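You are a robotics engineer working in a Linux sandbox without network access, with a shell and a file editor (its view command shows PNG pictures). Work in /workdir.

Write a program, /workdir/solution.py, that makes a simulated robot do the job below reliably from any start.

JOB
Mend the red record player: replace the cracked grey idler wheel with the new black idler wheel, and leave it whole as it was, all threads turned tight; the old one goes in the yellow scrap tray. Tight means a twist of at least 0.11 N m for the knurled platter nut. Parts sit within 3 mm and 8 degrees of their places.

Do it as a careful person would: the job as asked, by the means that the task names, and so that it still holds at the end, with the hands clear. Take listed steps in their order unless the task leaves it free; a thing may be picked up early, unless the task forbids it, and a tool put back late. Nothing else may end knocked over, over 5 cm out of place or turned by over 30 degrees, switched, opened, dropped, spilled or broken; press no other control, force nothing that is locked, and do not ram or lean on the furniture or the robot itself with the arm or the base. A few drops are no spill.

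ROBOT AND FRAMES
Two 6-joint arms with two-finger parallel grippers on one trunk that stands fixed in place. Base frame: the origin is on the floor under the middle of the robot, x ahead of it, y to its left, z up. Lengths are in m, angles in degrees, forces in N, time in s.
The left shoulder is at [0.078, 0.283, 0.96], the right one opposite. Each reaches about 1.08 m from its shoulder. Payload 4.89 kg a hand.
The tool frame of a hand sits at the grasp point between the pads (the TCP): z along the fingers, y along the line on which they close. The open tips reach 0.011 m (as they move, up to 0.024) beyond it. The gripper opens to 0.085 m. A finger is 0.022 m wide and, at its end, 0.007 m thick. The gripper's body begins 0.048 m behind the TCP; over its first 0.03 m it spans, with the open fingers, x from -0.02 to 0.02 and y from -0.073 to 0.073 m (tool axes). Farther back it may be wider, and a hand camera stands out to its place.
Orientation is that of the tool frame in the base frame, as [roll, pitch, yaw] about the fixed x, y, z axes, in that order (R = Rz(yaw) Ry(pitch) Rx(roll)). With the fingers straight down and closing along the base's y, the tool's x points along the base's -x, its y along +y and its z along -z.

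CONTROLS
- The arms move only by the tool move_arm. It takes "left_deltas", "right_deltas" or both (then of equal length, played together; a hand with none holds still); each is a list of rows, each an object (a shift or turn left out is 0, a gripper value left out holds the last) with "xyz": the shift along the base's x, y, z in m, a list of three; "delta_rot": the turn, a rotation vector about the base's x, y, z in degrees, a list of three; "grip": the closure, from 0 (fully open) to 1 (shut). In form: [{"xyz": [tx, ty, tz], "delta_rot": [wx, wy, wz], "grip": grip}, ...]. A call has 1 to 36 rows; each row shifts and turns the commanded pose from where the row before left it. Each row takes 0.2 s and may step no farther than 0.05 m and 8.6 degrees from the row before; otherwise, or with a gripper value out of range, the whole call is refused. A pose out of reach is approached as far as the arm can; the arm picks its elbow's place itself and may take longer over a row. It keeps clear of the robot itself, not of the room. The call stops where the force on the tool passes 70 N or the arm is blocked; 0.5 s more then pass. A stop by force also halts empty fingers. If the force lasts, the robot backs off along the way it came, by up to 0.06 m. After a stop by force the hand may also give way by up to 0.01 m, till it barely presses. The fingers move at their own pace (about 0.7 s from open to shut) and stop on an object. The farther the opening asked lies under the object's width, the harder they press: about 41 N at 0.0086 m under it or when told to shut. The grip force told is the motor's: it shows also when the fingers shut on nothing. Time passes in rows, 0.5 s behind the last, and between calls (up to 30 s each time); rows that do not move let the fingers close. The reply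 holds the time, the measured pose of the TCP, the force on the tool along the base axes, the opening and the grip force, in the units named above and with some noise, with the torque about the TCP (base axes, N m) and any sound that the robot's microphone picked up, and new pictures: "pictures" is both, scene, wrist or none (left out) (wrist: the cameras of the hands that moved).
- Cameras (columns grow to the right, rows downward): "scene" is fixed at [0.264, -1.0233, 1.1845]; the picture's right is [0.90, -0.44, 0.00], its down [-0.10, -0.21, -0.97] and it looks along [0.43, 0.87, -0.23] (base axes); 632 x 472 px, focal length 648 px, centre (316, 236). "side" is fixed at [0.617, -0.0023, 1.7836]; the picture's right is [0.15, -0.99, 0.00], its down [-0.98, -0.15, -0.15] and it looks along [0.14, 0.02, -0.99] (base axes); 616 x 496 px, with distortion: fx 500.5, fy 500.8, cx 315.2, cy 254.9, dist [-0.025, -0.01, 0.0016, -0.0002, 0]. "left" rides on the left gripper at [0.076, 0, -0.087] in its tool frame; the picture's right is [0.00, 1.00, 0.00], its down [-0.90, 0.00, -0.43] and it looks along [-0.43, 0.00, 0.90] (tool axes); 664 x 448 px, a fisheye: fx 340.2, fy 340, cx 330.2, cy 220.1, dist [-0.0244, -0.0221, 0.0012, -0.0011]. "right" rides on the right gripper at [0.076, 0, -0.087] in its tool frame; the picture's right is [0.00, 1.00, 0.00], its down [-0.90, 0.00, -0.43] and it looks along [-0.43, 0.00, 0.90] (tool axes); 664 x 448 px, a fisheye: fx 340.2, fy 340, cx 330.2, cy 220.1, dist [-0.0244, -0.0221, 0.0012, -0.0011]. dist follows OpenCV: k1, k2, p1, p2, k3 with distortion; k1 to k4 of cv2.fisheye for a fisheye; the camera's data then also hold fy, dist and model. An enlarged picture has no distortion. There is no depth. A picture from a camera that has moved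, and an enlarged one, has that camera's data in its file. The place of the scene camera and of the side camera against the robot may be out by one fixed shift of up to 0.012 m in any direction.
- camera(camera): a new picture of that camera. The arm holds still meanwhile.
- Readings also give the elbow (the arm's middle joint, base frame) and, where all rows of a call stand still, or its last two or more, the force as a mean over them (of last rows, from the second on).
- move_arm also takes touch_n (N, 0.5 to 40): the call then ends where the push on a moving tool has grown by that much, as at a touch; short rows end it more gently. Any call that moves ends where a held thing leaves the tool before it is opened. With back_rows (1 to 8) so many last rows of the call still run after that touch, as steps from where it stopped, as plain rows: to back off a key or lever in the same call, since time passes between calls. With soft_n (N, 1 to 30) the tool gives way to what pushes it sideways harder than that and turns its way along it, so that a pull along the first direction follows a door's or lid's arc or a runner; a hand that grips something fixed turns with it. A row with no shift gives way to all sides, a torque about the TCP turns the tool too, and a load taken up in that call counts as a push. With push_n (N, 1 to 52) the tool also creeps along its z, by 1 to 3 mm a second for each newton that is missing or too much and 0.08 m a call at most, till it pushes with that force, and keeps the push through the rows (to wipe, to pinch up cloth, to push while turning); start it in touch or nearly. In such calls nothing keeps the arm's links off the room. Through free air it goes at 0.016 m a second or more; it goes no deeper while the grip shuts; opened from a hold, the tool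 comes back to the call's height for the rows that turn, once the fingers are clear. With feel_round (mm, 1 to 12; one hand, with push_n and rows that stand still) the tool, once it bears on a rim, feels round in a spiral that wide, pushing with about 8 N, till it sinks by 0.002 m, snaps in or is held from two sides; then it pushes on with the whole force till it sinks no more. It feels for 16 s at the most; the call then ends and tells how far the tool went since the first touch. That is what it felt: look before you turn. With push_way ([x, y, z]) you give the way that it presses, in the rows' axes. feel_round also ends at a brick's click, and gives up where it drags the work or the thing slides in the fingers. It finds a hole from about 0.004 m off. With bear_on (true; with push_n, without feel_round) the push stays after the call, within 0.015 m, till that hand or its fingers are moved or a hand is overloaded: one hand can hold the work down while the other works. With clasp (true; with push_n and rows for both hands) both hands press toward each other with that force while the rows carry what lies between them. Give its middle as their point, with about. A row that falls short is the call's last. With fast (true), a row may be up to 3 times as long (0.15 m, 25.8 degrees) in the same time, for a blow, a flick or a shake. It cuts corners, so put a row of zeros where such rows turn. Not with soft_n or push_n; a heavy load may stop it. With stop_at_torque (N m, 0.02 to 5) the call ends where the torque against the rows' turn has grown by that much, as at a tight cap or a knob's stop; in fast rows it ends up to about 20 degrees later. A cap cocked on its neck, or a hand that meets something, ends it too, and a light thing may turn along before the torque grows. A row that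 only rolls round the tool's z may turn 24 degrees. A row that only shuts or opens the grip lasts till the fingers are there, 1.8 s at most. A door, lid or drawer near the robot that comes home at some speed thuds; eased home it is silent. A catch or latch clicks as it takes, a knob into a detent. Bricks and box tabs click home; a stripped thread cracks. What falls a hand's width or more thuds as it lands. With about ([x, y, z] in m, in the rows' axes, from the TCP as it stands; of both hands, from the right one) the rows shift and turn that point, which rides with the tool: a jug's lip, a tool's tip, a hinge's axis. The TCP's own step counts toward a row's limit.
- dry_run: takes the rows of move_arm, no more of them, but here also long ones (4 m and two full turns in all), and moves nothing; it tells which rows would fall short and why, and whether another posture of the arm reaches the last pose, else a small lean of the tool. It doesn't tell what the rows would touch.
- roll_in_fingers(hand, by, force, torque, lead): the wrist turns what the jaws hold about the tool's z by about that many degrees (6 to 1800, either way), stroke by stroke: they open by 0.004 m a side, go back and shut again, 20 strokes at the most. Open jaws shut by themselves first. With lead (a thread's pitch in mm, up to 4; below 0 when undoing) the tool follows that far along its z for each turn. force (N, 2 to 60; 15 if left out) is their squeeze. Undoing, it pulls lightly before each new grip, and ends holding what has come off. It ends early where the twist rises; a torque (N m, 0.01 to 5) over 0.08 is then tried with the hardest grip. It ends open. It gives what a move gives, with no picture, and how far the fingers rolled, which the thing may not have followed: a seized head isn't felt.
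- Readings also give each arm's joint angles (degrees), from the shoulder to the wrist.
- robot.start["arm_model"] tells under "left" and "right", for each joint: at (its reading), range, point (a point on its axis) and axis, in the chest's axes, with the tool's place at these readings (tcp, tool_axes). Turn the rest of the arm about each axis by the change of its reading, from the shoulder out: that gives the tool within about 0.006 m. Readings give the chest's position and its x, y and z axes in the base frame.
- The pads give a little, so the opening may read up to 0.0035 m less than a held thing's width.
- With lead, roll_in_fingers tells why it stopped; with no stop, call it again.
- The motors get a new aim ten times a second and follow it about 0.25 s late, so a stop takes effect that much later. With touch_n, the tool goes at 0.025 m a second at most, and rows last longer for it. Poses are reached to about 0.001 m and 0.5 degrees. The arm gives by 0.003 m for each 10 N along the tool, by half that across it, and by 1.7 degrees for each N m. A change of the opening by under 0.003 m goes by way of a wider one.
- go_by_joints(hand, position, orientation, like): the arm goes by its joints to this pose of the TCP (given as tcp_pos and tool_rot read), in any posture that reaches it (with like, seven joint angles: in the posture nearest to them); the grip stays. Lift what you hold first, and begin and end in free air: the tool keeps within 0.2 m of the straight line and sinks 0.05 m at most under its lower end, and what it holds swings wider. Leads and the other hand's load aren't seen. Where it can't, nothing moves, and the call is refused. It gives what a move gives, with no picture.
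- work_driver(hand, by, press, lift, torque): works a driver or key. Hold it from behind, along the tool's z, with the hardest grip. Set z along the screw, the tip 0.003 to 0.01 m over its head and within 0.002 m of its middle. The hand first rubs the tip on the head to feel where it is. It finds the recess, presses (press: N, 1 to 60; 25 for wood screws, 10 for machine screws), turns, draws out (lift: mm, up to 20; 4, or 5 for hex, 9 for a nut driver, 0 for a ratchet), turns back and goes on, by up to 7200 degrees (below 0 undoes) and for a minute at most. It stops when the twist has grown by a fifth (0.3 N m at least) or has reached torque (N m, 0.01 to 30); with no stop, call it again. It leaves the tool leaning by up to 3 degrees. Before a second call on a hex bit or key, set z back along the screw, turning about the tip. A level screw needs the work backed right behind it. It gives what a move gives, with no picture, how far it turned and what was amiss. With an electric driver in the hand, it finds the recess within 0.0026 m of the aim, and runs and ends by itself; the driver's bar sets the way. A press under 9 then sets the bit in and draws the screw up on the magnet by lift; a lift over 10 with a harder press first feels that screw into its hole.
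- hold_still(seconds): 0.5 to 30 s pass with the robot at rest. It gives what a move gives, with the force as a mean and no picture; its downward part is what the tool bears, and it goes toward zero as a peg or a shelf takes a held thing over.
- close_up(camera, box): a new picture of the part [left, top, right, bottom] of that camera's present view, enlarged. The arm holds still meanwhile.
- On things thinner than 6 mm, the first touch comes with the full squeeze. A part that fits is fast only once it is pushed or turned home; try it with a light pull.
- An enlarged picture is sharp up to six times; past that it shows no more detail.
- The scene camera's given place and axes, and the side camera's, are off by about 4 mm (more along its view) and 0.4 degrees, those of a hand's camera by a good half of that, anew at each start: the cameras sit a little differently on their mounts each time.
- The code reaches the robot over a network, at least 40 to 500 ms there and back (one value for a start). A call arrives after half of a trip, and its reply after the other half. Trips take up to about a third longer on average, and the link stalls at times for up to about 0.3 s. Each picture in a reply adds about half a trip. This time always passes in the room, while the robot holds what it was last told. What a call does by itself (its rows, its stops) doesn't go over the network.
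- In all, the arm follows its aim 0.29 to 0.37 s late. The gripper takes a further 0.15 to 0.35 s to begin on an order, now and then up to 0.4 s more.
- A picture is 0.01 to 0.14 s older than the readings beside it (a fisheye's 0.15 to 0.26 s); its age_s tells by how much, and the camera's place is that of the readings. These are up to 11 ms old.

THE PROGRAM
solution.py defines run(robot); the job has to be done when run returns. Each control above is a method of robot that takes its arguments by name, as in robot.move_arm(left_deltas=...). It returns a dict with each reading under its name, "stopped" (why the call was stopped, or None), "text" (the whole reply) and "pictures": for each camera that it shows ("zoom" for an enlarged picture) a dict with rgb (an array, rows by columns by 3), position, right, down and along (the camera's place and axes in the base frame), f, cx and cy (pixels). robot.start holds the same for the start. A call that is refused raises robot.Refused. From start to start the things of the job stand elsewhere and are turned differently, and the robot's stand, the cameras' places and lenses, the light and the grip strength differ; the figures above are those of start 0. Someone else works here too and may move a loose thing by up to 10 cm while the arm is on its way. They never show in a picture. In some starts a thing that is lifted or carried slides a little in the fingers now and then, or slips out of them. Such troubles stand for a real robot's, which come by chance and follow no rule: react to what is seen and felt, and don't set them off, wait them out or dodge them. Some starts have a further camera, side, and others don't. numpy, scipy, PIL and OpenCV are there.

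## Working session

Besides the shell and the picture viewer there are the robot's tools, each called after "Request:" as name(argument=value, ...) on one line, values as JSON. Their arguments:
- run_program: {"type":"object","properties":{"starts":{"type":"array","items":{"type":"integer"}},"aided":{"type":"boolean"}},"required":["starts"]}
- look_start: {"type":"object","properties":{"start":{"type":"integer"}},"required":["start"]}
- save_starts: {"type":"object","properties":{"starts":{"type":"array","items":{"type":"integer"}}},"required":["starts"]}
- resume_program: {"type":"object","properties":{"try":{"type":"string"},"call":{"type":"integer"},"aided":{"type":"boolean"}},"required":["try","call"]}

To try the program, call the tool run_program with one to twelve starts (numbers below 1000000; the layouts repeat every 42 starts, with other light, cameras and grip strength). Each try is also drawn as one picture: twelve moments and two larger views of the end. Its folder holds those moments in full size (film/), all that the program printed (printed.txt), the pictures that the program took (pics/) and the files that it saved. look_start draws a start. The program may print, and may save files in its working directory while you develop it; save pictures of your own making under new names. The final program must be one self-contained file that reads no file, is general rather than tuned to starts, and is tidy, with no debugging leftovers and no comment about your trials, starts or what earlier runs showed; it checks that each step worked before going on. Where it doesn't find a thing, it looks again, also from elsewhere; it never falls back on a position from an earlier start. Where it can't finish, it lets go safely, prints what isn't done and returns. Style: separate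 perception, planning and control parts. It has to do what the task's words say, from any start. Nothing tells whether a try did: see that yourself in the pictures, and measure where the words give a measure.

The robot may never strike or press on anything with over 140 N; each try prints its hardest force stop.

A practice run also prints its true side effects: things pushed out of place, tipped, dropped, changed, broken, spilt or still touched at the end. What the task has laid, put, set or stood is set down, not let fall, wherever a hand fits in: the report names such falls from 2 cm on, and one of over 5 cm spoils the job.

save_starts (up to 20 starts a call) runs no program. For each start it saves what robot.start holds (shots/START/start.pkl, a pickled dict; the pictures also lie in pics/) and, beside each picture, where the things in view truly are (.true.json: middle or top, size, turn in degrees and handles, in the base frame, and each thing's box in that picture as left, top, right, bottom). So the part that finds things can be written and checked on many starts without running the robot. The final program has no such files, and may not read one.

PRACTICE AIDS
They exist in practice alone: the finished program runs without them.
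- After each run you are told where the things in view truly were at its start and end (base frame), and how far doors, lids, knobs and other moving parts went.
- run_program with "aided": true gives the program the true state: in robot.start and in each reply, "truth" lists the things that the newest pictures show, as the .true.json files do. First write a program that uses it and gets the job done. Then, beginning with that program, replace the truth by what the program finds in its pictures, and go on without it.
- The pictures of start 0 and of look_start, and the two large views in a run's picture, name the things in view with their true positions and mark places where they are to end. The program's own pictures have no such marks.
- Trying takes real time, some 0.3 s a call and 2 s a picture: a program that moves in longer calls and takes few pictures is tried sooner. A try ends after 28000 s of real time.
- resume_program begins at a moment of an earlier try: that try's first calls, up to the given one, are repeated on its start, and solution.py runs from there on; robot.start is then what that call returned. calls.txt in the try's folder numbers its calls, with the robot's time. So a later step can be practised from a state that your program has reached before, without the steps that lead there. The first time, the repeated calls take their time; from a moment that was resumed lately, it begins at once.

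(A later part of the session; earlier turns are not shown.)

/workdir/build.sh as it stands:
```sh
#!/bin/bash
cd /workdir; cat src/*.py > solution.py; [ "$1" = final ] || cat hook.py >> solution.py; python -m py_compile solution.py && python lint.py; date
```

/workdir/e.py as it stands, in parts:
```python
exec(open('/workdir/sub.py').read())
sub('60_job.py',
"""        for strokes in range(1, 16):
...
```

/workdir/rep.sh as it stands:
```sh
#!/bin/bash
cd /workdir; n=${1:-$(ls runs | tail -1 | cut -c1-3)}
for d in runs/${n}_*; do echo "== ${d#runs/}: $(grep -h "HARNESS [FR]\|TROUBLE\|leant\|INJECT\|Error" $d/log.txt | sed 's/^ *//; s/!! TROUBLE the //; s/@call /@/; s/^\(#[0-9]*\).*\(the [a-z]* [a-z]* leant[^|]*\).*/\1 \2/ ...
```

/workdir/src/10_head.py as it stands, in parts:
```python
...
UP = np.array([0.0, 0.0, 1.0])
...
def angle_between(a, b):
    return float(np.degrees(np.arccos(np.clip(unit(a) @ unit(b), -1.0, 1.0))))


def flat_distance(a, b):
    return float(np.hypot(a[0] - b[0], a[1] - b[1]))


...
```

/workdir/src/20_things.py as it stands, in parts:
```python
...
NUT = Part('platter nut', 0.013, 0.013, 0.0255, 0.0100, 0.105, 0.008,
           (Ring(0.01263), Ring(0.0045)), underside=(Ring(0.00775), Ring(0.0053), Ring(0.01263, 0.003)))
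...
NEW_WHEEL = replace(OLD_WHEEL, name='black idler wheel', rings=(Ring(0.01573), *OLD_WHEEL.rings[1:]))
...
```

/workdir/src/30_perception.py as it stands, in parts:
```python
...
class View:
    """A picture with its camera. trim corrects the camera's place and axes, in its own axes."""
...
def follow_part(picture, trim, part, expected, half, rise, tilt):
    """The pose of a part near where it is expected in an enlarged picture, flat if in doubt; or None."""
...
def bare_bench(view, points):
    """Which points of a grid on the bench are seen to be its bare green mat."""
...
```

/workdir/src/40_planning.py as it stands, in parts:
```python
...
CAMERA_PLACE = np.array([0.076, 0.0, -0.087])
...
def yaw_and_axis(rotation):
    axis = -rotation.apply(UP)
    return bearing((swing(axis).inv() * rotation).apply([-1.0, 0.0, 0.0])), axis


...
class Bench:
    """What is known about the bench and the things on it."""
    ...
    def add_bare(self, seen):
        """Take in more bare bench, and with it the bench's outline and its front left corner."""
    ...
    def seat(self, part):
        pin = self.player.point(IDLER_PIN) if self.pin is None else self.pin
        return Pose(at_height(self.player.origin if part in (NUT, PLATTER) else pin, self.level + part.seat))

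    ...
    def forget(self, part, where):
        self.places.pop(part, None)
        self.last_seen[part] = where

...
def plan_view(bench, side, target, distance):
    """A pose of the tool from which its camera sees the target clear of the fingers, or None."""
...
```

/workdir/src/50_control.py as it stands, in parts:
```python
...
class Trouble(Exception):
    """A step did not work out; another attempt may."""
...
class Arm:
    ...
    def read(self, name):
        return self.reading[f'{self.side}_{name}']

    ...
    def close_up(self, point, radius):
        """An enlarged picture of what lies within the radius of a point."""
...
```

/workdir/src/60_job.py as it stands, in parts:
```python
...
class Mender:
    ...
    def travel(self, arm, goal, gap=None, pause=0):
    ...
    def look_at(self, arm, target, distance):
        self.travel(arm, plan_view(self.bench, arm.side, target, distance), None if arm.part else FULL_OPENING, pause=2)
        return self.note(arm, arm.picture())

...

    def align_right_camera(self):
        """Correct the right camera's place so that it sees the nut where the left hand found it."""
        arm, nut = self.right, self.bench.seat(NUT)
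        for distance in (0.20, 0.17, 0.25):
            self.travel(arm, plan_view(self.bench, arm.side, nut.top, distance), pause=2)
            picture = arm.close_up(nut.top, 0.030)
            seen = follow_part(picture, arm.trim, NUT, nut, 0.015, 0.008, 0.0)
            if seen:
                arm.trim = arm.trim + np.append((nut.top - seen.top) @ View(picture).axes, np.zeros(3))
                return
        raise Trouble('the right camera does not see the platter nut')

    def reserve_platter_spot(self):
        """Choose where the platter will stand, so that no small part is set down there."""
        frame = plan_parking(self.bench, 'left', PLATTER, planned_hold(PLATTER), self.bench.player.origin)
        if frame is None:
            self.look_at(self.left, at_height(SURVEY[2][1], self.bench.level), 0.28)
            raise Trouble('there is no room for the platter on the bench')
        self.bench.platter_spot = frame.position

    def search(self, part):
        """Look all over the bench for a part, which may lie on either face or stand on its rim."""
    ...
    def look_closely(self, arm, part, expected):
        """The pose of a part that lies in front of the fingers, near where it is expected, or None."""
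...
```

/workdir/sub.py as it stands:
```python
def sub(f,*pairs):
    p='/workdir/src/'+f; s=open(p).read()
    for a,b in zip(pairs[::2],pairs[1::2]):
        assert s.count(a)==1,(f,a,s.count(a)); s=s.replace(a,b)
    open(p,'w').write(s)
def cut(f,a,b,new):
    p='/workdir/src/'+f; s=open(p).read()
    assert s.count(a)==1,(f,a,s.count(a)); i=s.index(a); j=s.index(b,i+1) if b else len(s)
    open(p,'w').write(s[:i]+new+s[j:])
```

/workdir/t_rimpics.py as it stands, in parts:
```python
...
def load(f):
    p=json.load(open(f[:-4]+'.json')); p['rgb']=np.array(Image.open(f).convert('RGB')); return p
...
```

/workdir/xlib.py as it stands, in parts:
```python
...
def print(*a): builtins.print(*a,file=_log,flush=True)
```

```bash
cd /workdir && python - <<'E'
exec(open('/workdir/sub.py').read())
cut('60_job.py', '    def align_right_camera(self):', '    def reserve_platter_spot(self):', '''    def landmark(self):
        """A part that the right camera can get near, and its pose as the left hand finds it."""
        bench = self.bench
        if plan_view(bench, 'right', bench.seat(NUT).top, 0.17):
            return NUT, bench.seat(NUT)
        if NEW_WHEEL not in bench.places:
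            self.search(NEW_WHEEL)
        expected = bench.places.get(NEW_WHEEL)
        if expected is None or plan_view(bench, 'left', expected.top, 0.20) is None:
            return None, None
        self.look_at(self.left, expected.top, 0.20)
        pose = self.look_closely(self.left, NEW_WHEEL, expected)
        if pose is None:
            bench.forget(NEW_WHEEL, expected.top)
            raise Trouble('the black idler wheel is not where it was')
        bench.places[NEW_WHEEL] = pose
        return NEW_WHEEL, pose

    def align_right_camera(self):
        """If both hands can look at one part, correct the right camera's place so that they agree on it."""
        arm = self.right
        part, pose = self.landmark()
        if part is None:
            return
        for distance in (0.20, 0.17, 0.25):
            frame = plan_view(self.bench, arm.side, pose.top, distance)
            if frame is None:
                continue
            self.travel(arm, frame, pause=2)
            picture = arm.close_up(pose.top, part.radius + 0.017)
            seen = follow_part(picture, arm.trim, part, pose, 0.015, 0.008, 0.0)
            if seen and (part is NUT or flat_distance(seen.top, pose.top) < 0.008):
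                arm.trim = arm.trim + np.append((pose.top - seen.top) @ View(picture).axes, np.zeros(3))
                return
        raise Trouble(f'the right camera does not see the {part.name}')

''')
E
./build.sh; python - <<'E'
exec(open('/workdir/t_bench.py').read())
b=Bench(); d='runs/055_start33'
for f in sorted(glob.glob(d + '/pics/*_left.png') + glob.glob(d + '/pics/*_right.png'))[:6]:
    p = json.load(open(f[:-3] + 'json')); p['rgb'] = cv2.imread(f)[..., ::-1]; b.add_bare(bare_bench(View(p), b.grid))
print('corner', b.corner)
def show(side,t,dist):
    f=plan_view(b,side,np.array(t),dist)
    if f is None: return None
    cam=f.position+f.rotation.apply(CAMERA_PLACE); return round(float(np.linalg.norm(cam-t)),2), round(angle_between(yaw_and_axis(f.rotation)[1],UP))
for t in ((.95,.372,.835),(.906,.322,.835),(.802,.352,.835),(.92,.35,.835),(.93,.36,.835),(.94,.33,.835)):
    print(t,[show('right',t,x) for x in (.2,.17,.25)])
for t in ((.911,-.105,.748),(.96,-.15,.74),(1.0,-.1,.74),(1.02,-.2,.74),(.9,-.2,.74)):
    print(t,show('left',t,.2),show('right',t,.2))
E
```

```text
unused: [] long lines: [] lines 1711
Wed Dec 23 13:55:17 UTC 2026
corner [0.666 0.8  ]
(0.95, 0.372, 0.835) [None, None, (0.37, 40)]
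(0.906, 0.322, 0.835) [(0.28, 40), (0.29, 40), (0.29, 40)]
(0.802, 0.352, 0.835) [(0.2, 40), (0.21, 40), (0.25, 35)]
(0.92, 0.35, 0.835) [(0.32, 40), None, (0.33, 40)]
(0.93, 0.36, 0.835) [None, None, (0.37, 40)]
(0.94, 0.33, 0.835) [(0.32, 40), None, (0.33, 40)]
(0.911, -0.105, 0.748) (0.2, 25) (0.2, 10)
(0.96, -0.15, 0.74) (0.2, 35) (0.2, 15)
(1.0, -0.1, 0.74) (0.2, 40) (0.2, 25)
(1.02, -0.2, 0.74) (0.28, 40) (0.2, 20)
(0.9, -0.2, 0.74) (0.2, 35) (0.2, 5)
```

Request:
run_program(starts=[33,75,117,159,201,243,2127,2121], aided=true)

```text
start 33: the program ran to its end; ended at 486 s after 217 calls; force stops 0; side effects: none; picture: runs/056_start33/film.png
truly, at the start (base frame, m): red record player middle [0.95, 0.34, 0.78], turned -90.0 degrees; black idler wheel middle [0.911, -0.105, 0.743], turned -74.0 degrees; record platter middle [0.95, 0.372, 0.802], turned -90.0 degrees; knurled platter nut middle [0.95, 0.372, 0.828], turned -90.0 degrees; player scrap top [0.778, 0.027, 0.734], turned -93.0 degrees; yellow scrap tray middle [0.778, 0.027, 0.744], turned -93.0 degrees
truly, at the end (base frame, m): red record player middle [0.95, 0.34, 0.78], turned -91.0 degrees; black idler wheel middle [0.909, 0.331, 0.787], turned -72.0 degrees; record platter middle [0.951, 0.372, 0.802], turned -91.0 degrees; white idler cap middle [0.909, 0.331, 0.797], turned -91.0 degrees; knurled platter nut middle [0.95, 0.372, 0.828], turned 35.0 degrees; cracked grey idler wheel middle [0.782, 0.025, 0.738], turned -118.0 degrees; player scrap top [0.778, 0.027, 0.734], turned -93.0 degrees
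The idler wheel is replaced and the platter nut is tight at 0.29 N m.

start 75: the program ran to its end; ended at 481 s after 217 calls; force stops 0; side effects: none; picture: runs/056_start75/film.png
truly, at the start (base frame, m): red record player middle [0.95, 0.34, 0.78], turned -90.0 degrees; black idler wheel middle [0.911, -0.105, 0.743], turned -74.0 degrees; record platter middle [0.95, 0.372, 0.802], turned -90.0 degrees; knurled platter nut middle [0.95, 0.372, 0.828], turned -90.0 degrees; player scrap top [0.778, 0.027, 0.734], turned -93.0 degrees
truly, at the end (base frame, m): red record player middle [0.95, 0.34, 0.78], turned -90.0 degrees; black idler wheel middle [0.908, 0.331, 0.787], turned -74.0 degrees; record platter middle [0.95, 0.372, 0.802], turned -90.0 degrees; white idler cap middle [0.908, 0.331, 0.797], turned -91.0 degrees; knurled platter nut middle [0.95, 0.372, 0.828], turned 35.0 degrees; cracked grey idler wheel middle [0.781, 0.027, 0.738], turned -117.0 degrees; player scrap top [0.778, 0.027, 0.734], turned -93.0 degrees
The idler wheel is replaced and the platter nut is tight at 0.30 N m.

start 117: the program ran to its end; ended at 453 s after 212 calls; force stops 0; side effects: none; picture: runs/056_start117/film.png
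truly, at the start (base frame, m): red record player middle [0.95, 0.34, 0.78], turned -90.0 degrees; black idler wheel middle [0.911, -0.105, 0.743], turned -74.0 degrees; record platter middle [0.95, 0.372, 0.802], turned -90.0 degrees; knurled platter nut middle [0.95, 0.372, 0.828], turned -90.0 degrees; player scrap top [0.778, 0.027, 0.734], turned -93.0 degrees; yellow scrap tray middle [0.778, 0.027, 0.744], turned -93.0 degrees
truly, at the end (base frame, m): red record player middle [0.95, 0.34, 0.78], turned -90.0 degrees; black idler wheel middle [0.909, 0.331, 0.787], turned -70.0 degrees; record platter middle [0.95, 0.372, 0.802], turned -90.0 degrees; white idler cap middle [0.909, 0.331, 0.797], turned -90.0 degrees; knurled platter nut middle [0.95, 0.372, 0.828], turned 35.0 degrees; cracked grey idler wheel middle [0.78, 0.024, 0.738], turned -119.0 degrees; player scrap top [0.778, 0.027, 0.734], turned -93.0 degrees
The idler wheel is replaced and the platter nut is tight at 0.27 N m.

start 159: the program ran to its end; ended at 529 s after 215 calls; force stops 0; side effects: none; picture: runs/056_start159/film.png
truly, at the start (base frame, m): red record player middle [0.95, 0.34, 0.78], turned -90.0 degrees; black idler wheel middle [0.911, -0.105, 0.743], turned -74.0 degrees; record platter middle [0.95, 0.372, 0.802], turned -90.0 degrees; knurled platter nut middle [0.95, 0.372, 0.828], turned -90.0 degrees; player scrap top [0.778, 0.027, 0.734], turned -93.0 degrees; yellow scrap tray middle [0.778, 0.027, 0.744], turned -93.0 degrees; new spares board middle [0.929, -0.05, 0.734], turned -91.0 degrees
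truly, at the end (base frame, m): red record player middle [0.95, 0.34, 0.78], turned -91.0 degrees; black idler wheel middle [0.908, 0.331, 0.787], turned -71.0 degrees; record platter middle [0.951, 0.372, 0.802], turned -91.0 degrees; white idler cap middle [0.909, 0.331, 0.797], turned -90.0 degrees; knurled platter nut middle [0.95, 0.372, 0.828], turned 34.0 degrees; cracked grey idler wheel middle [0.78, 0.024, 0.738], turned -119.0 degrees; player scrap top [0.778, 0.027, 0.734], turned -93.0 degrees
The idler wheel is replaced and the platter nut is tight at 0.32 N m.

start 201: the program ran to its end; ended at 499 s after 228 calls; force stops 0; side effects: none; picture: runs/056_start201/film.png
truly, at the start (base frame, m): red record player middle [0.95, 0.34, 0.78], turned -90.0 degrees; black idler wheel middle [0.911, -0.105, 0.743], turned -74.0 degrees; record platter middle [0.95, 0.372, 0.802], turned -90.0 degrees; knurled platter nut middle [0.95, 0.372, 0.828], turned -90.0 degrees; player scrap top [0.778, 0.027, 0.734], turned -93.0 degrees; yellow scrap tray middle [0.778, 0.027, 0.744], turned -93.0 degrees
truly, at the end (base frame, m): red record player middle [0.95, 0.34, 0.78], turned -90.0 degrees; black idler wheel middle [0.908, 0.331, 0.787], turned -71.0 degrees; record platter middle [0.95, 0.372, 0.802], turned -91.0 degrees; white idler cap middle [0.909, 0.331, 0.797], turned -91.0 degrees; knurled platter nut middle [0.95, 0.372, 0.828], turned 35.0 degrees; cracked grey idler wheel middle [0.781, 0.026, 0.738], turned -119.0 degrees; player scrap top [0.778, 0.027, 0.734], turned -93.0 degrees
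The idler wheel is replaced and the platter nut is tight at 0.37 N m.

start 243: the program ran to its end; ended at 501 s after 216 calls; force stops 0; side effects: none; picture: runs/056_start243/film.png
truly, at the start (base frame, m): red record player middle [0.95, 0.34, 0.78], turned -90.0 degrees; black idler wheel middle [0.911, -0.105, 0.743], turned -74.0 degrees; record platter middle [0.95, 0.372, 0.802], turned -90.0 degrees; knurled platter nut middle [0.95, 0.372, 0.828], turned -90.0 degrees; player scrap top [0.778, 0.027, 0.734], turned -93.0 degrees; yellow scrap tray middle [0.778, 0.027, 0.744], turned -93.0 degrees
truly, at the end (base frame, m): red record player middle [0.95, 0.34, 0.78], turned -90.0 degrees; black idler wheel middle [0.909, 0.331, 0.787], turned -72.0 degrees; record platter middle [0.95, 0.372, 0.802], turned -90.0 degrees; white idler cap middle [0.908, 0.331, 0.797], turned -91.0 degrees; knurled platter nut middle [0.95, 0.372, 0.828], turned 35.0 degrees; cracked grey idler wheel middle [0.78, 0.025, 0.738], turned -119.0 degrees; player scrap top [0.778, 0.027, 0.734], turned -93.0 degrees
The idler wheel is replaced and the platter nut is tight at 0.28 N m.

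start 2127: the program ran to its end; ended at 531 s after 239 calls; force stops 0; side effects: none; picture: runs/056_start2127/film.png
truly, at the start (base frame, m): red record player middle [0.913, 0.291, 0.78], turned -79.0 degrees; black idler wheel middle [1.021, -0.122, 0.743], turned 71.0 degrees; record platter middle [0.906, 0.322, 0.802], turned -79.0 degrees; knurled platter nut middle [0.906, 0.322, 0.828], turned -79.0 degrees; player scrap top [0.79, -0.038, 0.734], turned -98.0 degrees; yellow scrap tray middle [0.79, -0.038, 0.744], turned -98.0 degrees
truly, at the end (base frame, m): red record player middle [0.913, 0.291, 0.78], turned -79.0 degrees; black idler wheel middle [0.874, 0.273, 0.787], turned 71.0 degrees; record platter middle [0.906, 0.322, 0.802], turned -78.0 degrees; white idler cap middle [0.874, 0.274, 0.797], turned -78.0 degrees; knurled platter nut middle [0.906, 0.322, 0.828], turned 71.0 degrees; cracked grey idler wheel middle [0.793, -0.039, 0.738], turned -122.0 degrees; player scrap top [0.79, -0.038, 0.734], turned -98.0 degrees
The idler wheel is replaced and the platter nut is tight at 0.32 N m.

start 2121: the program ran to its end; ended at 450 s after 219 calls; force stops 0; side effects: none; picture: runs/056_start2121/film.png
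truly, at the start (base frame, m): red record player middle [0.792, 0.322, 0.78], turned -110.0 degrees; black idler wheel middle [0.858, -0.052, 0.743], turned -132.0 degrees; record platter middle [0.803, 0.352, 0.802], turned -110.0 degrees; knurled platter nut middle [0.803, 0.352, 0.828], turned -110.0 degrees; player scrap top [0.714, 0.022, 0.734], turned -75.0 degrees; yellow scrap tray middle [0.714, 0.022, 0.744], turned -75.0 degrees
truly, at the end (base frame, m): red record player middle [0.792, 0.322, 0.78], turned -109.0 degrees; black idler wheel middle [0.75, 0.327, 0.787], turned -128.0 degrees; record platter middle [0.803, 0.352, 0.802], turned -109.0 degrees; white idler cap middle [0.75, 0.327, 0.797], turned -110.0 degrees; knurled platter nut middle [0.803, 0.352, 0.828], turned -37.0 degrees; cracked grey idler wheel middle [0.716, 0.021, 0.738], turned -122.0 degrees; player scrap top [0.714, 0.022, 0.734], turned -75.0 degrees
The idler wheel is replaced and the platter nut is tight at 0.34 N m.
```

```bash
cd /workdir; ./rep.sh 056 | cut -c1-600; for s in 33 75 117 159 201 243; do echo == $s; sed -n '/^> align_right_camera/,/^> reserve/p' runs/056_start$s/log.txt | grep -E "follow_part|look_closely P|T black" | cut -c1-110; sed -n '/^> reserve/,/^> take_off/p' runs/056_start$s/log.txt | grep -E "follow_part|T black" | head -2| cut -c1-110; done
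```

```text
== 056_start117: 
== 056_start159: 
== 056_start201: platter slipped out of the fingers @89;
== 056_start2121: 
== 056_start2127: black idler wheel is not where it was @119;
== 056_start243: 
== 056_start33: 
== 056_start75: 
== 33
      T black idler wheel [0.911, -0.105, 0.743] [0.739, 0.748]
   = follow_part P[ 911.6 -105.2  748.2] t0.2
  = look_closely P[ 911.9 -105.4  747.7] t0.0
    T black idler wheel [0.911, -0.105, 0.743] [0.739, 0.748]
 = follow_part P[ 909.8 -105.4  749. ] t0.0
       T black idler wheel [0.911, -0.105, 0.743] [0.739, 0.748]
    = follow_part P[ 911.7 -105.3  747.6] t0.0
== 75
      T black idler wheel [0.911, -0.105, 0.743] [0.739, 0.748]
   = follow_part P[ 910.7 -103.5  747.7] t0.0
  = look_closely P[ 910.7 -103.5  747.7] t0.0
    T black idler wheel [0.911, -0.105, 0.743] [0.739, 0.748]
 = follow_part P[ 909.6 -104.2  747.9] t0.0
       T black idler wheel [0.911, -0.105, 0.743] [0.739, 0.748]
    = follow_part P[ 910.7 -103.6  747.6] t0.2
== 117
      T black idler wheel [0.911, -0.105, 0.743] [0.739, 0.748]
   = follow_part P[ 910.8 -105.4  748.3] t0.2
  = look_closely P[ 911.1 -105.6  747.8] t0.0
    T black idler wheel [0.911, -0.105, 0.743] [0.739, 0.748]
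 = follow_part P[ 910.6 -104.8  745.8] t0.0
       T black idler wheel [0.911, -0.105, 0.743] [0.739, 0.748]
    = follow_part P[ 911.  -105.7  748.1] t0.0
== 159
      T black idler wheel [0.911, -0.105, 0.743] [0.739, 0.748]
   = follow_part P[ 910.5 -105.6  748.1] t0.3
  = look_closely P[ 910.8 -105.8  747.6] t0.0
    T black idler wheel [0.911, -0.105, 0.743] [0.739, 0.748]
 = follow_part P[ 913.7 -104.3  748.9] t0.0
       T black idler wheel [0.911, -0.105, 0.743] [0.739, 0.748]
    = follow_part P[ 910.  -105.8  747.5] t0.0
== 201
      T black idler wheel [0.911, -0.105, 0.743] [0.739, 0.748]
   = follow_part P[ 911.5 -104.5  748.5] t0.3
  = look_closely P[ 911.9 -104.8  747.8] t0.0
    T black idler wheel [0.911, -0.105, 0.743] [0.739, 0.748]
 = follow_part P[ 906.5 -107.8  753.9] t0.0
       T black idler wheel [0.911, -0.105, 0.743] [0.739, 0.748]
    = follow_part P[ 911.7 -104.7  747.1] t0.0
== 243
      T black idler wheel [0.911, -0.105, 0.743] [0.739, 0.748]
   = follow_part P[ 910.3 -103.7  747.7] t0.0
  = look_closely P[ 910.2 -103.6  747.8] t0.0
    T black idler wheel [0.911, -0.105, 0.743] [0.739, 0.748]
 = follow_part P[ 908.  -104.   743.9] t0.0
       T black idler wheel [0.911, -0.105, 0.743] [0.739, 0.748]
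    = follow_part P[ 910.3 -103.3  747.7] t0.0
```

View /workdir/runs/055_start35/film.png

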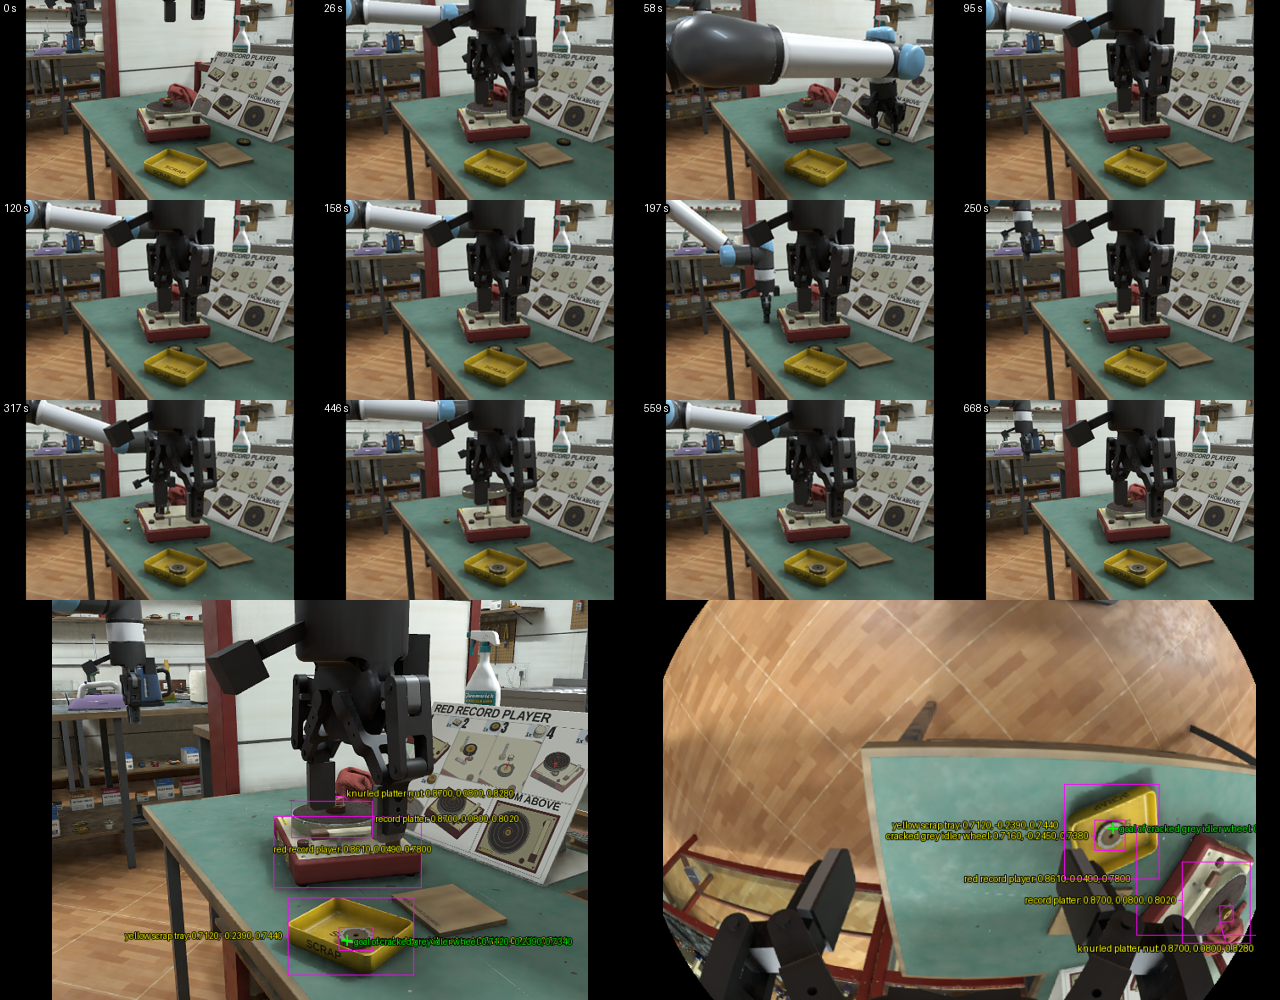

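```bash
cd /workdir && ./build.sh final && sed -n '/def landmark/,/def reserve_platter_spot/p' solution.py; grep -nEi "truth|open\(|pickle|debug|trial|aided|TODO" solution.py; md5sum solution.py
```

```text
unused: [] long lines: [] lines 1711
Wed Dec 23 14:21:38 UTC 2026
    def landmark(self):
        """A part that the right camera can get near, and its pose as the left hand finds it."""
        bench = self.bench
        if plan_view(bench, 'right', bench.seat(NUT).top, 0.17):
            return NUT, bench.seat(NUT)
        if NEW_WHEEL not in bench.places:
            self.search(NEW_WHEEL)
        expected = bench.places.get(NEW_WHEEL)
        if expected is None or plan_view(bench, 'left', expected.top, 0.20) is None:
            return None, None
        self.look_at(self.left, expected.top, 0.20)
        pose = self.look_closely(self.left, NEW_WHEEL, expected)
        if pose is None:
            bench.forget(NEW_WHEEL, expected.top)
            raise Trouble('the black idler wheel is not where it was')
        bench.places[NEW_WHEEL] = pose
        return NEW_WHEEL, pose

    def align_right_camera(self):
        """If both hands can look at one part, correct the right camera's place so that they agree on it."""
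        arm = self.right
        part, pose = self.landmark()
        if part is None:
            return
        for distance in (0.20, 0.17, 0.25):
            frame = plan_view(self.bench, arm.side, pose.top, distance)
            if frame is None:
                continue
            self.travel(arm, frame, pause=2)
            picture = arm.close_up(pose.top, part.radius + 0.017)
            seen = follow_part(picture, arm.trim, part, pose, 0.015, 0.008, 0.0)
            if seen and (part is NUT or flat_distance(seen.top, pose.top) < 0.008):
                arm.trim = arm.trim + np.append((pose.top - seen.top) @ View(picture).axes, np.zeros(3))
                return
        raise Trouble(f'the right camera does not see the {part.name}')

    def reserve_platter_spot(self):
f48b5aafde9d36a40dbf8f834392caeb  solution.py
```

```bash
cd /workdir && python - <<'E'
import glob, json, cv2, numpy as np
fs=sorted(glob.glob('runs/055_start35/pics/*_zoom.png')+glob.glob('runs/055_start35/pics/*_left.png')+glob.glob('runs/055_start35/pics/*_right.png'))
fs=[f for f in fs if int(f.split('/')[-1][:3])>95]
print(len(fs))
ims=[]
for f in fs[:48]:
    im=cv2.resize(cv2.imread(f),(165,165)); cv2.putText(im,f.split('/')[-1][:-4],(3,14),0,0.45,(0,0,255),1); ims.append(im)
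while len(ims)%8: ims.append(0*ims[0])
cv2.imwrite('m.png',np.vstack([np.hstack(ims[i:i+8]) for i in range(0,len(ims),8)]))
E
```

```text
32
```

View /workdir/m.png

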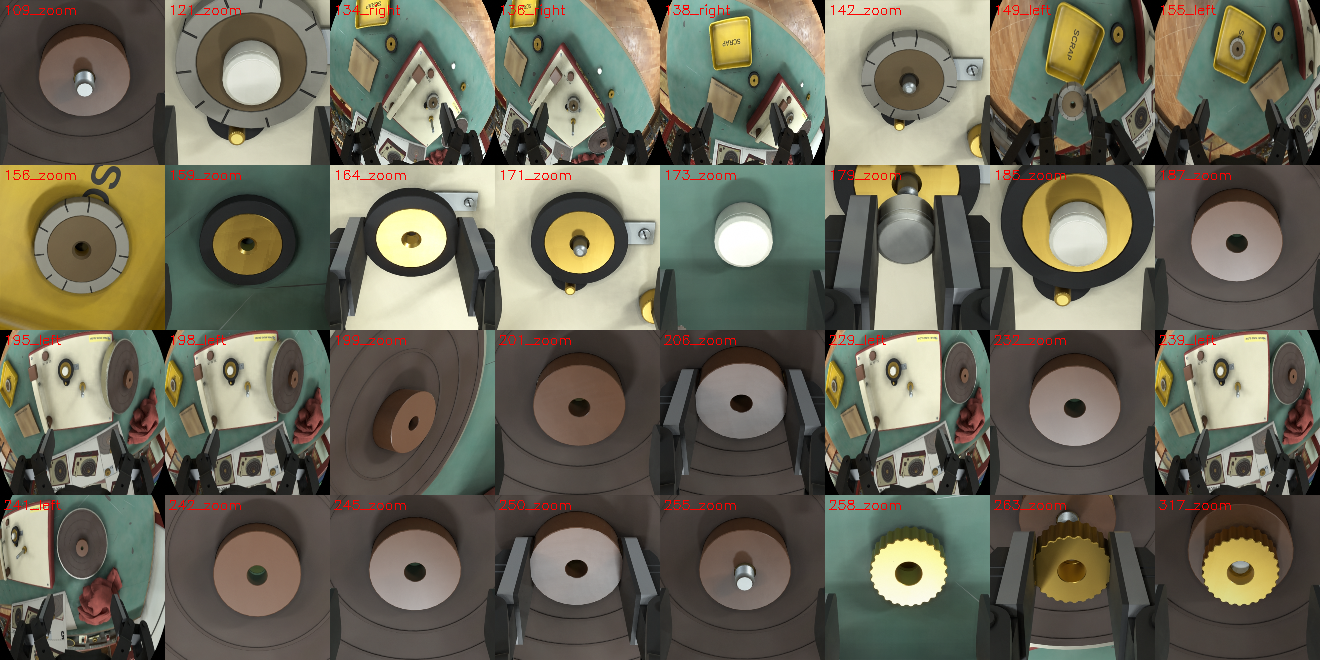

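Request:
run_program(starts=[42002,42006,42009,42013,42018,42022,42027,42030,42033,42035,42038,42040], aided=false)

```text
start 42002: the program ran to its end; ended at 470 s after 214 calls; force stops 0; side effects: none; picture: runs/057_start42002/film.png
truly, at the start (base frame, m): red record player middle [0.877, 0.137, 0.78], turned -46.0 degrees; black idler wheel middle [0.967, -0.117, 0.734], turned -116.0 degrees; record platter middle [0.855, 0.16, 0.802], turned -46.0 degrees; knurled platter nut middle [0.855, 0.16, 0.828], turned -46.0 degrees; player scrap top [0.767, -0.233, 0.734], turned -113.0 degrees; yellow scrap tray middle [0.767, -0.233, 0.744], turned -113.0 degrees
truly, at the end (base frame, m): red record player middle [0.877, 0.137, 0.78], turned -46.0 degrees; black idler wheel middle [0.854, 0.102, 0.787], turned -105.0 degrees; record platter middle [0.855, 0.161, 0.802], turned -46.0 degrees; knurled platter nut middle [0.855, 0.161, 0.828], turned 106.0 degrees; cracked grey idler wheel middle [0.771, -0.238, 0.738], turned -132.0 degrees; player scrap top [0.767, -0.234, 0.734], turned -114.0 degrees; yellow scrap tray middle [0.767, -0.234, 0.744], turned -114.0 degrees
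The idler wheel is replaced and the platter nut is tight at 0.31 N m.

start 42006: the program ran to its end; ended at 478 s after 217 calls; force stops 0; side effects: none; picture: runs/057_start42006/film.png
truly, at the start (base frame, m): red record player middle [0.825, 0.13, 0.78], turned -51.0 degrees; black idler wheel middle [0.837, -0.239, 0.742], turned 81.0 degrees; record platter middle [0.805, 0.155, 0.802], turned -51.0 degrees; knurled platter nut middle [0.805, 0.155, 0.828], turned -51.0 degrees; player scrap top [0.693, -0.197, 0.734], turned -108.0 degrees; yellow scrap tray middle [0.693, -0.197, 0.744], turned -108.0 degrees; new spares board middle [0.905, -0.197, 0.734], turned -99.0 degrees
truly, at the end (base frame, m): red record player middle [0.825, 0.13, 0.78], turned -51.0 degrees; black idler wheel middle [0.799, 0.097, 0.787], turned 86.0 degrees; record platter middle [0.804, 0.155, 0.802], turned -50.0 degrees; white idler cap middle [0.799, 0.097, 0.797], turned -26.0 degrees; knurled platter nut middle [0.805, 0.155, 0.828], turned 92.0 degrees; cracked grey idler wheel middle [0.696, -0.2, 0.738], turned -134.0 degrees; player scrap top [0.693, -0.198, 0.734], turned -108.0 degrees; yellow scrap tray middle [0.693, -0.198, 0.744], turned -108.0 degrees
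The idler wheel is replaced and the platter nut is tight at 0.33 N m.

start 42009: the program ran to its end; ended at 535 s after 243 calls; force stops 0; side effects: none; picture: runs/057_start42009/film.png
truly, at the start (base frame, m): red record player middle [0.809, 0.158, 0.78], turned -124.0 degrees; black idler wheel middle [0.855, -0.193, 0.743], turned -100.0 degrees; record platter middle [0.827, 0.184, 0.802], turned -124.0 degrees; knurled platter nut middle [0.827, 0.184, 0.828], turned -124.0 degrees; player scrap top [0.708, -0.129, 0.734], turned -117.0 degrees; yellow scrap tray middle [0.708, -0.129, 0.744], turned -117.0 degrees
truly, at the end (base frame, m): red record player middle [0.809, 0.157, 0.78], turned -124.0 degrees; black idler wheel middle [0.769, 0.173, 0.787], turned -102.0 degrees; record platter middle [0.827, 0.184, 0.802], turned -124.0 degrees; white idler cap middle [0.769, 0.173, 0.797], turned -125.0 degrees; knurled platter nut middle [0.827, 0.184, 0.828], turned 90.0 degrees; cracked grey idler wheel middle [0.709, -0.13, 0.738], turned -124.0 degrees; player scrap top [0.708, -0.129, 0.734], turned -117.0 degrees; yellow scrap tray middle [0.708, -0.129, 0.744], turned -117.0 degrees
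The idler wheel is replaced and the platter nut is tight at 0.35 N m.

start 42013: the program ran to its end; ended at 516 s after 210 calls; force stops 0; side effects: none; picture: runs/057_start42013/film.png
truly, at the start (base frame, m): red record player middle [0.829, 0.147, 0.78], turned -44.0 degrees; black idler wheel middle [0.998, -0.153, 0.734], turned -66.0 degrees; record platter middle [0.806, 0.169, 0.802], turned -44.0 degrees; knurled platter nut middle [0.806, 0.169, 0.828], turned -44.0 degrees; player scrap top [0.738, -0.171, 0.734], turned -113.0 degrees; yellow scrap tray middle [0.738, -0.171, 0.744], turned -113.0 degrees
truly, at the end (base frame, m): red record player middle [0.829, 0.147, 0.78], turned -44.0 degrees; black idler wheel middle [0.808, 0.11, 0.787], turned -57.0 degrees; record platter middle [0.806, 0.169, 0.802], turned -44.0 degrees; white idler cap middle [0.808, 0.111, 0.797], turned -45.0 degrees; knurled platter nut middle [0.806, 0.169, 0.828], turned 107.0 degrees; cracked grey idler wheel middle [0.74, -0.173, 0.738], turned -130.0 degrees; player scrap top [0.738, -0.171, 0.734], turned -113.0 degrees; yellow scrap tray middle [0.738, -0.171, 0.744], turned -113.0 degrees
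The idler wheel is replaced and the platter nut is tight at 0.34 N m.

start 42018: the program ran to its end; ended at 474 s after 212 calls; force stops 0; side effects: none; picture: runs/057_start42018/film.png
truly, at the start (base frame, m): red record player middle [0.869, 0.094, 0.78], turned -96.0 degrees; black idler wheel middle [1.04, -0.162, 0.734], turned 163.0 degrees; record platter middle [0.872, 0.126, 0.802], turned -96.0 degrees; knurled platter nut middle [0.872, 0.126, 0.828], turned -96.0 degrees; player scrap top [0.772, -0.241, 0.734], turned -102.0 degrees; yellow scrap tray middle [0.772, -0.241, 0.744], turned -102.0 degrees
truly, at the end (base frame, m): red record player middle [0.869, 0.094, 0.78], turned -96.0 degrees; black idler wheel middle [0.827, 0.089, 0.787], turned 170.0 degrees; record platter middle [0.872, 0.126, 0.802], turned -95.0 degrees; knurled platter nut middle [0.872, 0.126, 0.828], turned 34.0 degrees; cracked grey idler wheel middle [0.776, -0.249, 0.738], turned -139.0 degrees; player scrap top [0.772, -0.241, 0.734], turned -102.0 degrees; yellow scrap tray middle [0.772, -0.241, 0.744], turned -102.0 degrees
The idler wheel is replaced and the platter nut is tight at 0.36 N m.

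start 42022: the program ran to its end; ended at 484 s after 216 calls; force stops 0; side effects: none; picture: runs/057_start42022/film.png
truly, at the start (base frame, m): red record player middle [0.822, 0.179, 0.78], turned -157.0 degrees; black idler wheel middle [0.89, -0.156, 0.743], turned -173.0 degrees; record platter middle [0.852, 0.191, 0.802], turned -157.0 degrees; knurled platter nut middle [0.852, 0.191, 0.828], turned -157.0 degrees; player scrap top [0.741, -0.181, 0.734], turned -98.0 degrees; yellow scrap tray middle [0.741, -0.181, 0.744], turned -98.0 degrees
truly, at the end (base frame, m): red record player middle [0.822, 0.179, 0.78], turned -157.0 degrees; black idler wheel middle [0.797, 0.214, 0.787], turned -170.0 degrees; record platter middle [0.851, 0.191, 0.802], turned -157.0 degrees; knurled platter nut middle [0.852, 0.191, 0.828], turned -8.0 degrees; cracked grey idler wheel middle [0.744, -0.185, 0.738], turned -131.0 degrees; player scrap top [0.741, -0.181, 0.734], turned -98.0 degrees; yellow scrap tray middle [0.741, -0.181, 0.744], turned -98.0 degrees
The idler wheel is replaced and the platter nut is tight at 0.35 N m.

start 42027: the program ran to its end; ended at 535 s after 232 calls; force stops 0; side effects: none; picture: runs/057_start42027/film.png
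truly, at the start (base frame, m): red record player middle [0.913, 0.291, 0.78], turned -79.0 degrees; black idler wheel middle [1.021, -0.122, 0.743], turned 71.0 degrees; record platter middle [0.906, 0.322, 0.802], turned -79.0 degrees; knurled platter nut middle [0.906, 0.322, 0.828], turned -79.0 degrees; player scrap top [0.79, -0.038, 0.734], turned -98.0 degrees; yellow scrap tray middle [0.79, -0.038, 0.744], turned -98.0 degrees
truly, at the end (base frame, m): red record player middle [0.913, 0.291, 0.78], turned -79.0 degrees; black idler wheel middle [0.874, 0.273, 0.787], turned 75.0 degrees; record platter middle [0.906, 0.322, 0.802], turned -78.0 degrees; white idler cap middle [0.874, 0.274, 0.797], turned -79.0 degrees; knurled platter nut middle [0.906, 0.323, 0.828], turned 70.0 degrees; cracked grey idler wheel middle [0.793, -0.041, 0.738], turned -122.0 degrees; player scrap top [0.79, -0.038, 0.734], turned -98.0 degrees
The idler wheel is replaced and the platter nut is tight at 0.33 N m.

start 42030: the program ran to its end; ended at 487 s after 221 calls; force stops 0; side effects: none; picture: runs/057_start42030/film.png
truly, at the start (base frame, m): red record player middle [0.848, 0.189, 0.78], turned -109.0 degrees; black idler wheel middle [0.909, -0.153, 0.743], turned -51.0 degrees; record platter middle [0.859, 0.22, 0.802], turned -109.0 degrees; knurled platter nut middle [0.859, 0.22, 0.828], turned -109.0 degrees; player scrap top [0.741, -0.117, 0.734], turned -77.0 degrees; yellow scrap tray middle [0.741, -0.117, 0.744], turned -77.0 degrees
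truly, at the end (base frame, m): red record player middle [0.848, 0.189, 0.78], turned -109.0 degrees; black idler wheel middle [0.806, 0.194, 0.787], turned -44.0 degrees; record platter middle [0.858, 0.219, 0.802], turned -108.0 degrees; white idler cap middle [0.806, 0.194, 0.797], turned -110.0 degrees; knurled platter nut middle [0.859, 0.22, 0.828], turned -38.0 degrees; cracked grey idler wheel middle [0.744, -0.118, 0.738], turned -128.0 degrees; player scrap top [0.741, -0.117, 0.734], turned -77.0 degrees; yellow scrap tray middle [0.741, -0.117, 0.744], turned -77.0 degrees
The idler wheel is replaced and the platter nut is tight at 0.34 N m.

start 42033: the program ran to its end; ended at 482 s after 218 calls; force stops 0; side effects: none; picture: runs/057_start42033/film.png
truly, at the start (base frame, m): red record player middle [0.95, 0.34, 0.78], turned -90.0 degrees; black idler wheel middle [0.911, -0.105, 0.743], turned -74.0 degrees; record platter middle [0.95, 0.372, 0.802], turned -90.0 degrees; knurled platter nut middle [0.95, 0.372, 0.828], turned -90.0 degrees; player scrap top [0.778, 0.027, 0.734], turned -93.0 degrees
truly, at the end (base frame, m): red record player middle [0.95, 0.34, 0.78], turned -90.0 degrees; black idler wheel middle [0.908, 0.332, 0.787], turned -70.0 degrees; record platter middle [0.95, 0.372, 0.802], turned -90.0 degrees; white idler cap middle [0.908, 0.331, 0.797], turned -90.0 degrees; knurled platter nut middle [0.95, 0.372, 0.828], turned 52.0 degrees; cracked grey idler wheel middle [0.781, 0.025, 0.738], turned -118.0 degrees; player scrap top [0.778, 0.027, 0.734], turned -93.0 degrees
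The idler wheel is replaced and the platter nut is tight at 0.29 N m.

start 42035: the program ran to its end; ended at 527 s after 231 calls; force stops 0; side effects: none; picture: runs/057_start42035/film.png
truly, at the start (base frame, m): red record player middle [0.861, 0.049, 0.78], turned -105.0 degrees; black idler wheel middle [0.996, -0.191, 0.734], turned 77.0 degrees; record platter middle [0.87, 0.08, 0.802], turned -105.0 degrees; knurled platter nut middle [0.87, 0.08, 0.828], turned -105.0 degrees; player scrap top [0.712, -0.239, 0.734], turned -67.0 degrees; yellow scrap tray middle [0.712, -0.239, 0.744], turned -67.0 degrees
truly, at the end (base frame, m): red record player middle [0.861, 0.05, 0.78], turned -105.0 degrees; black idler wheel middle [0.819, 0.052, 0.787], turned 86.0 degrees; record platter middle [0.869, 0.08, 0.802], turned -108.0 degrees; knurled platter nut middle [0.87, 0.08, 0.828], turned 35.0 degrees; cracked grey idler wheel middle [0.716, -0.242, 0.738], turned -135.0 degrees; player scrap top [0.712, -0.239, 0.734], turned -67.0 degrees; yellow scrap tray middle [0.712, -0.239, 0.744], turned -67.0 degrees
The idler wheel is replaced and the platter nut is tight at 0.43 N m.

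start 42038: the program ran to its end; ended at 514 s after 220 calls; force stops 0; side effects: none; picture: runs/057_start42038/film.png
truly, at the start (base frame, m): red record player middle [0.846, 0.266, 0.78], turned -60.0 degrees; black idler wheel middle [0.902, -0.116, 0.743], turned 89.0 degrees; record platter middle [0.83, 0.294, 0.802], turned -60.0 degrees; knurled platter nut middle [0.83, 0.294, 0.828], turned -60.0 degrees; player scrap top [0.734, -0.106, 0.734], turned -88.0 degrees; yellow scrap tray middle [0.734, -0.106, 0.744], turned -88.0 degrees; new spares board middle [0.914, -0.083, 0.734], turned -74.0 degrees
truly, at the end (base frame, m): red record player middle [0.846, 0.266, 0.78], turned -60.0 degrees; black idler wheel middle [0.815, 0.237, 0.787], turned 99.0 degrees; record platter middle [0.829, 0.293, 0.802], turned -60.0 degrees; white idler cap middle [0.815, 0.237, 0.797], turned -59.0 degrees; knurled platter nut middle [0.83, 0.294, 0.828], turned 71.0 degrees; cracked grey idler wheel middle [0.736, -0.108, 0.738], turned -129.0 degrees; player scrap top [0.734, -0.106, 0.734], turned -88.0 degrees
The idler wheel is replaced and the platter nut is tight at 0.39 N m.

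start 42040: the program ran to its end; ended at 483 s after 211 calls; force stops 0; side effects: none; picture: runs/057_start42040/film.png
truly, at the start (base frame, m): red record player middle [0.908, 0.202, 0.78], turned -110.0 degrees; black idler wheel middle [0.977, -0.082, 0.743], turned 173.0 degrees; record platter middle [0.919, 0.232, 0.802], turned -110.0 degrees; knurled platter nut middle [0.919, 0.232, 0.828], turned -110.0 degrees; player scrap top [0.815, -0.159, 0.734], turned -89.0 degrees; yellow scrap tray middle [0.815, -0.159, 0.744], turned -89.0 degrees
truly, at the end (base frame, m): red record player middle [0.908, 0.202, 0.78], turned -110.0 degrees; black idler wheel middle [0.866, 0.207, 0.787], turned -179.0 degrees; record platter middle [0.919, 0.232, 0.802], turned -110.0 degrees; white idler cap middle [0.866, 0.207, 0.797], turned -109.0 degrees; knurled platter nut middle [0.919, 0.232, 0.828], turned 34.0 degrees; cracked grey idler wheel middle [0.818, -0.165, 0.738], turned -127.0 degrees; player scrap top [0.815, -0.159, 0.734], turned -89.0 degrees
The idler wheel is replaced and the platter nut is tight at 0.31 N m.
```

```bash
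cd /workdir; md5sum solution.py runs/057_start42002/solution.py; python - <<'E'
import glob, cv2, numpy as np
rows=[]
for d in sorted(glob.glob('runs/057_start*')):
    fs=sorted(f for f in glob.glob(d+'/pics/*.png') if 'scene' not in f and 'side' not in f)
    print(d[-5:], len(fs), ' '.join(f.split('/')[-1][:5].replace('_','') for f in fs))
    ims=[]
    for f in [f for f in fs if 'zoom' in f][-10:]:
        im=cv2.resize(cv2.imread(f),(125,125)); cv2.putText(im,d[-5:]+' '+f.split('/')[-1][:3],(3,12),0,0.42,(0,0,255),1); ims.append(im)
    rows.append(np.hstack(ims))
cv2.imwrite('m.png',np.vstack(rows))
E
```

```text
f48b5aafde9d36a40dbf8f834392caeb  solution.py
f48b5aafde9d36a40dbf8f834392caeb  runs/057_start42002/solution.py
42002 32 000l 000r 004r 005z 007r 010l 014l 016z 022z 024z 027z 031z 034z 048z 109z 121z 133z 140l 147l 148z 150z 156z 165z 167z 173z 179z 181z 187z 196z 198z 204z 255z
42006 32 000l 000r 004r 005z 007r 010l 014l 016z 022z 024z 027z 031z 034z 048z 109z 121z 133z 140l 146l 147z 150z 155z 161z 163z 169z 176z 180z 185z 194z 196z 202z 258z
42009 36 000l 000r 004r 005z 007r 010l 014l 016z 021z 024z 027z 031z 035z 049z 109l 111l 112z 115z 125z 137z 148z 155l 162l 163z 165z 171z 180z 183z 188z 195z 197z 203z 214z 216z 221z 286z
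42013 32 000l 000r 004r 005z 007r 010l 014l 017z 022z 024z 027z 031z 035z 049z 110z 122z 134z 141l 148l 149z 151z 157z 162z 165z 170z 177z 179z 185z 191z 194z 199z 252z
42018 32 000l 000r 004r 005z 007r 010l 014l 016z 021z 024z 026z 030z 033z 047z 109z 121z 133z 140l 147l 148z 150z 156z 162z 164z 170z 178z 180z 186z 192z 195z 200z 253z
42022 32 000l 000r 004r 005z 007r 010l 014l 016z 021z 024z 027z 031z 034z 048z 110z 122z 134z 141l 147l 148z 151z 156z 165z 168z 173z 180z 182z 188z 194z 197z 203z 257z
42027 37 000l 000r 002r 003z 006r 008l 012l 015z 020z 022z 025z 030z 033z 047z 109z 121z 132z 139l 146l 147z 149z 152l 155l 156z 159z 171z 176z 185z 187z 193z 200z 203z 208z 215z 217z 223z 275z
42030 32 000l 000r 004r 005z 007r 010l 014l 016z 022z 024z 027z 031z 034z 048z 115z 127z 139z 146l 152l 153z 156z 161z 170z 172z 178z 186z 188z 193z 202z 205z 210z 263z
42033 34 000l 000r 004r 005z 009r 011l 015l 018z 023z 025z 028z 031l 032z 036z 038z 051z 112z 126z 137z 144l 151l 152z 154z 160z 170z 172z 177z 184z 186z 192z 197z 199z 205z 259z
42035 39 000l 000r 004r 005z 007r 010l 014l 017z 022z 024z 027z 031z 034z 048z 109z 118l 121l 122z 124z 136z 148r 150r 153r 156z 163l 169l 170z 173z 178z 184z 186z 192z 198z 200z 206z 212z 214z 220z 273z
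42038 32 000l 000r 002r 003z 007r 010l 014l 016z 022z 024z 027z 033z 036z 050z 111z 123z 135z 142l 148l 149z 152z 157z 167z 170z 175z 182z 184z 190z 202z 204z 209z 262z
42040 32 000l 000r 002r 003z 007r 010l 014l 016z 022z 024z 027z 032z 035z 049z 110z 122z 134z 141l 148l 149z 151z 157z 163z 166z 171z 178z 180z 186z 192z 195z 200z 253z
```

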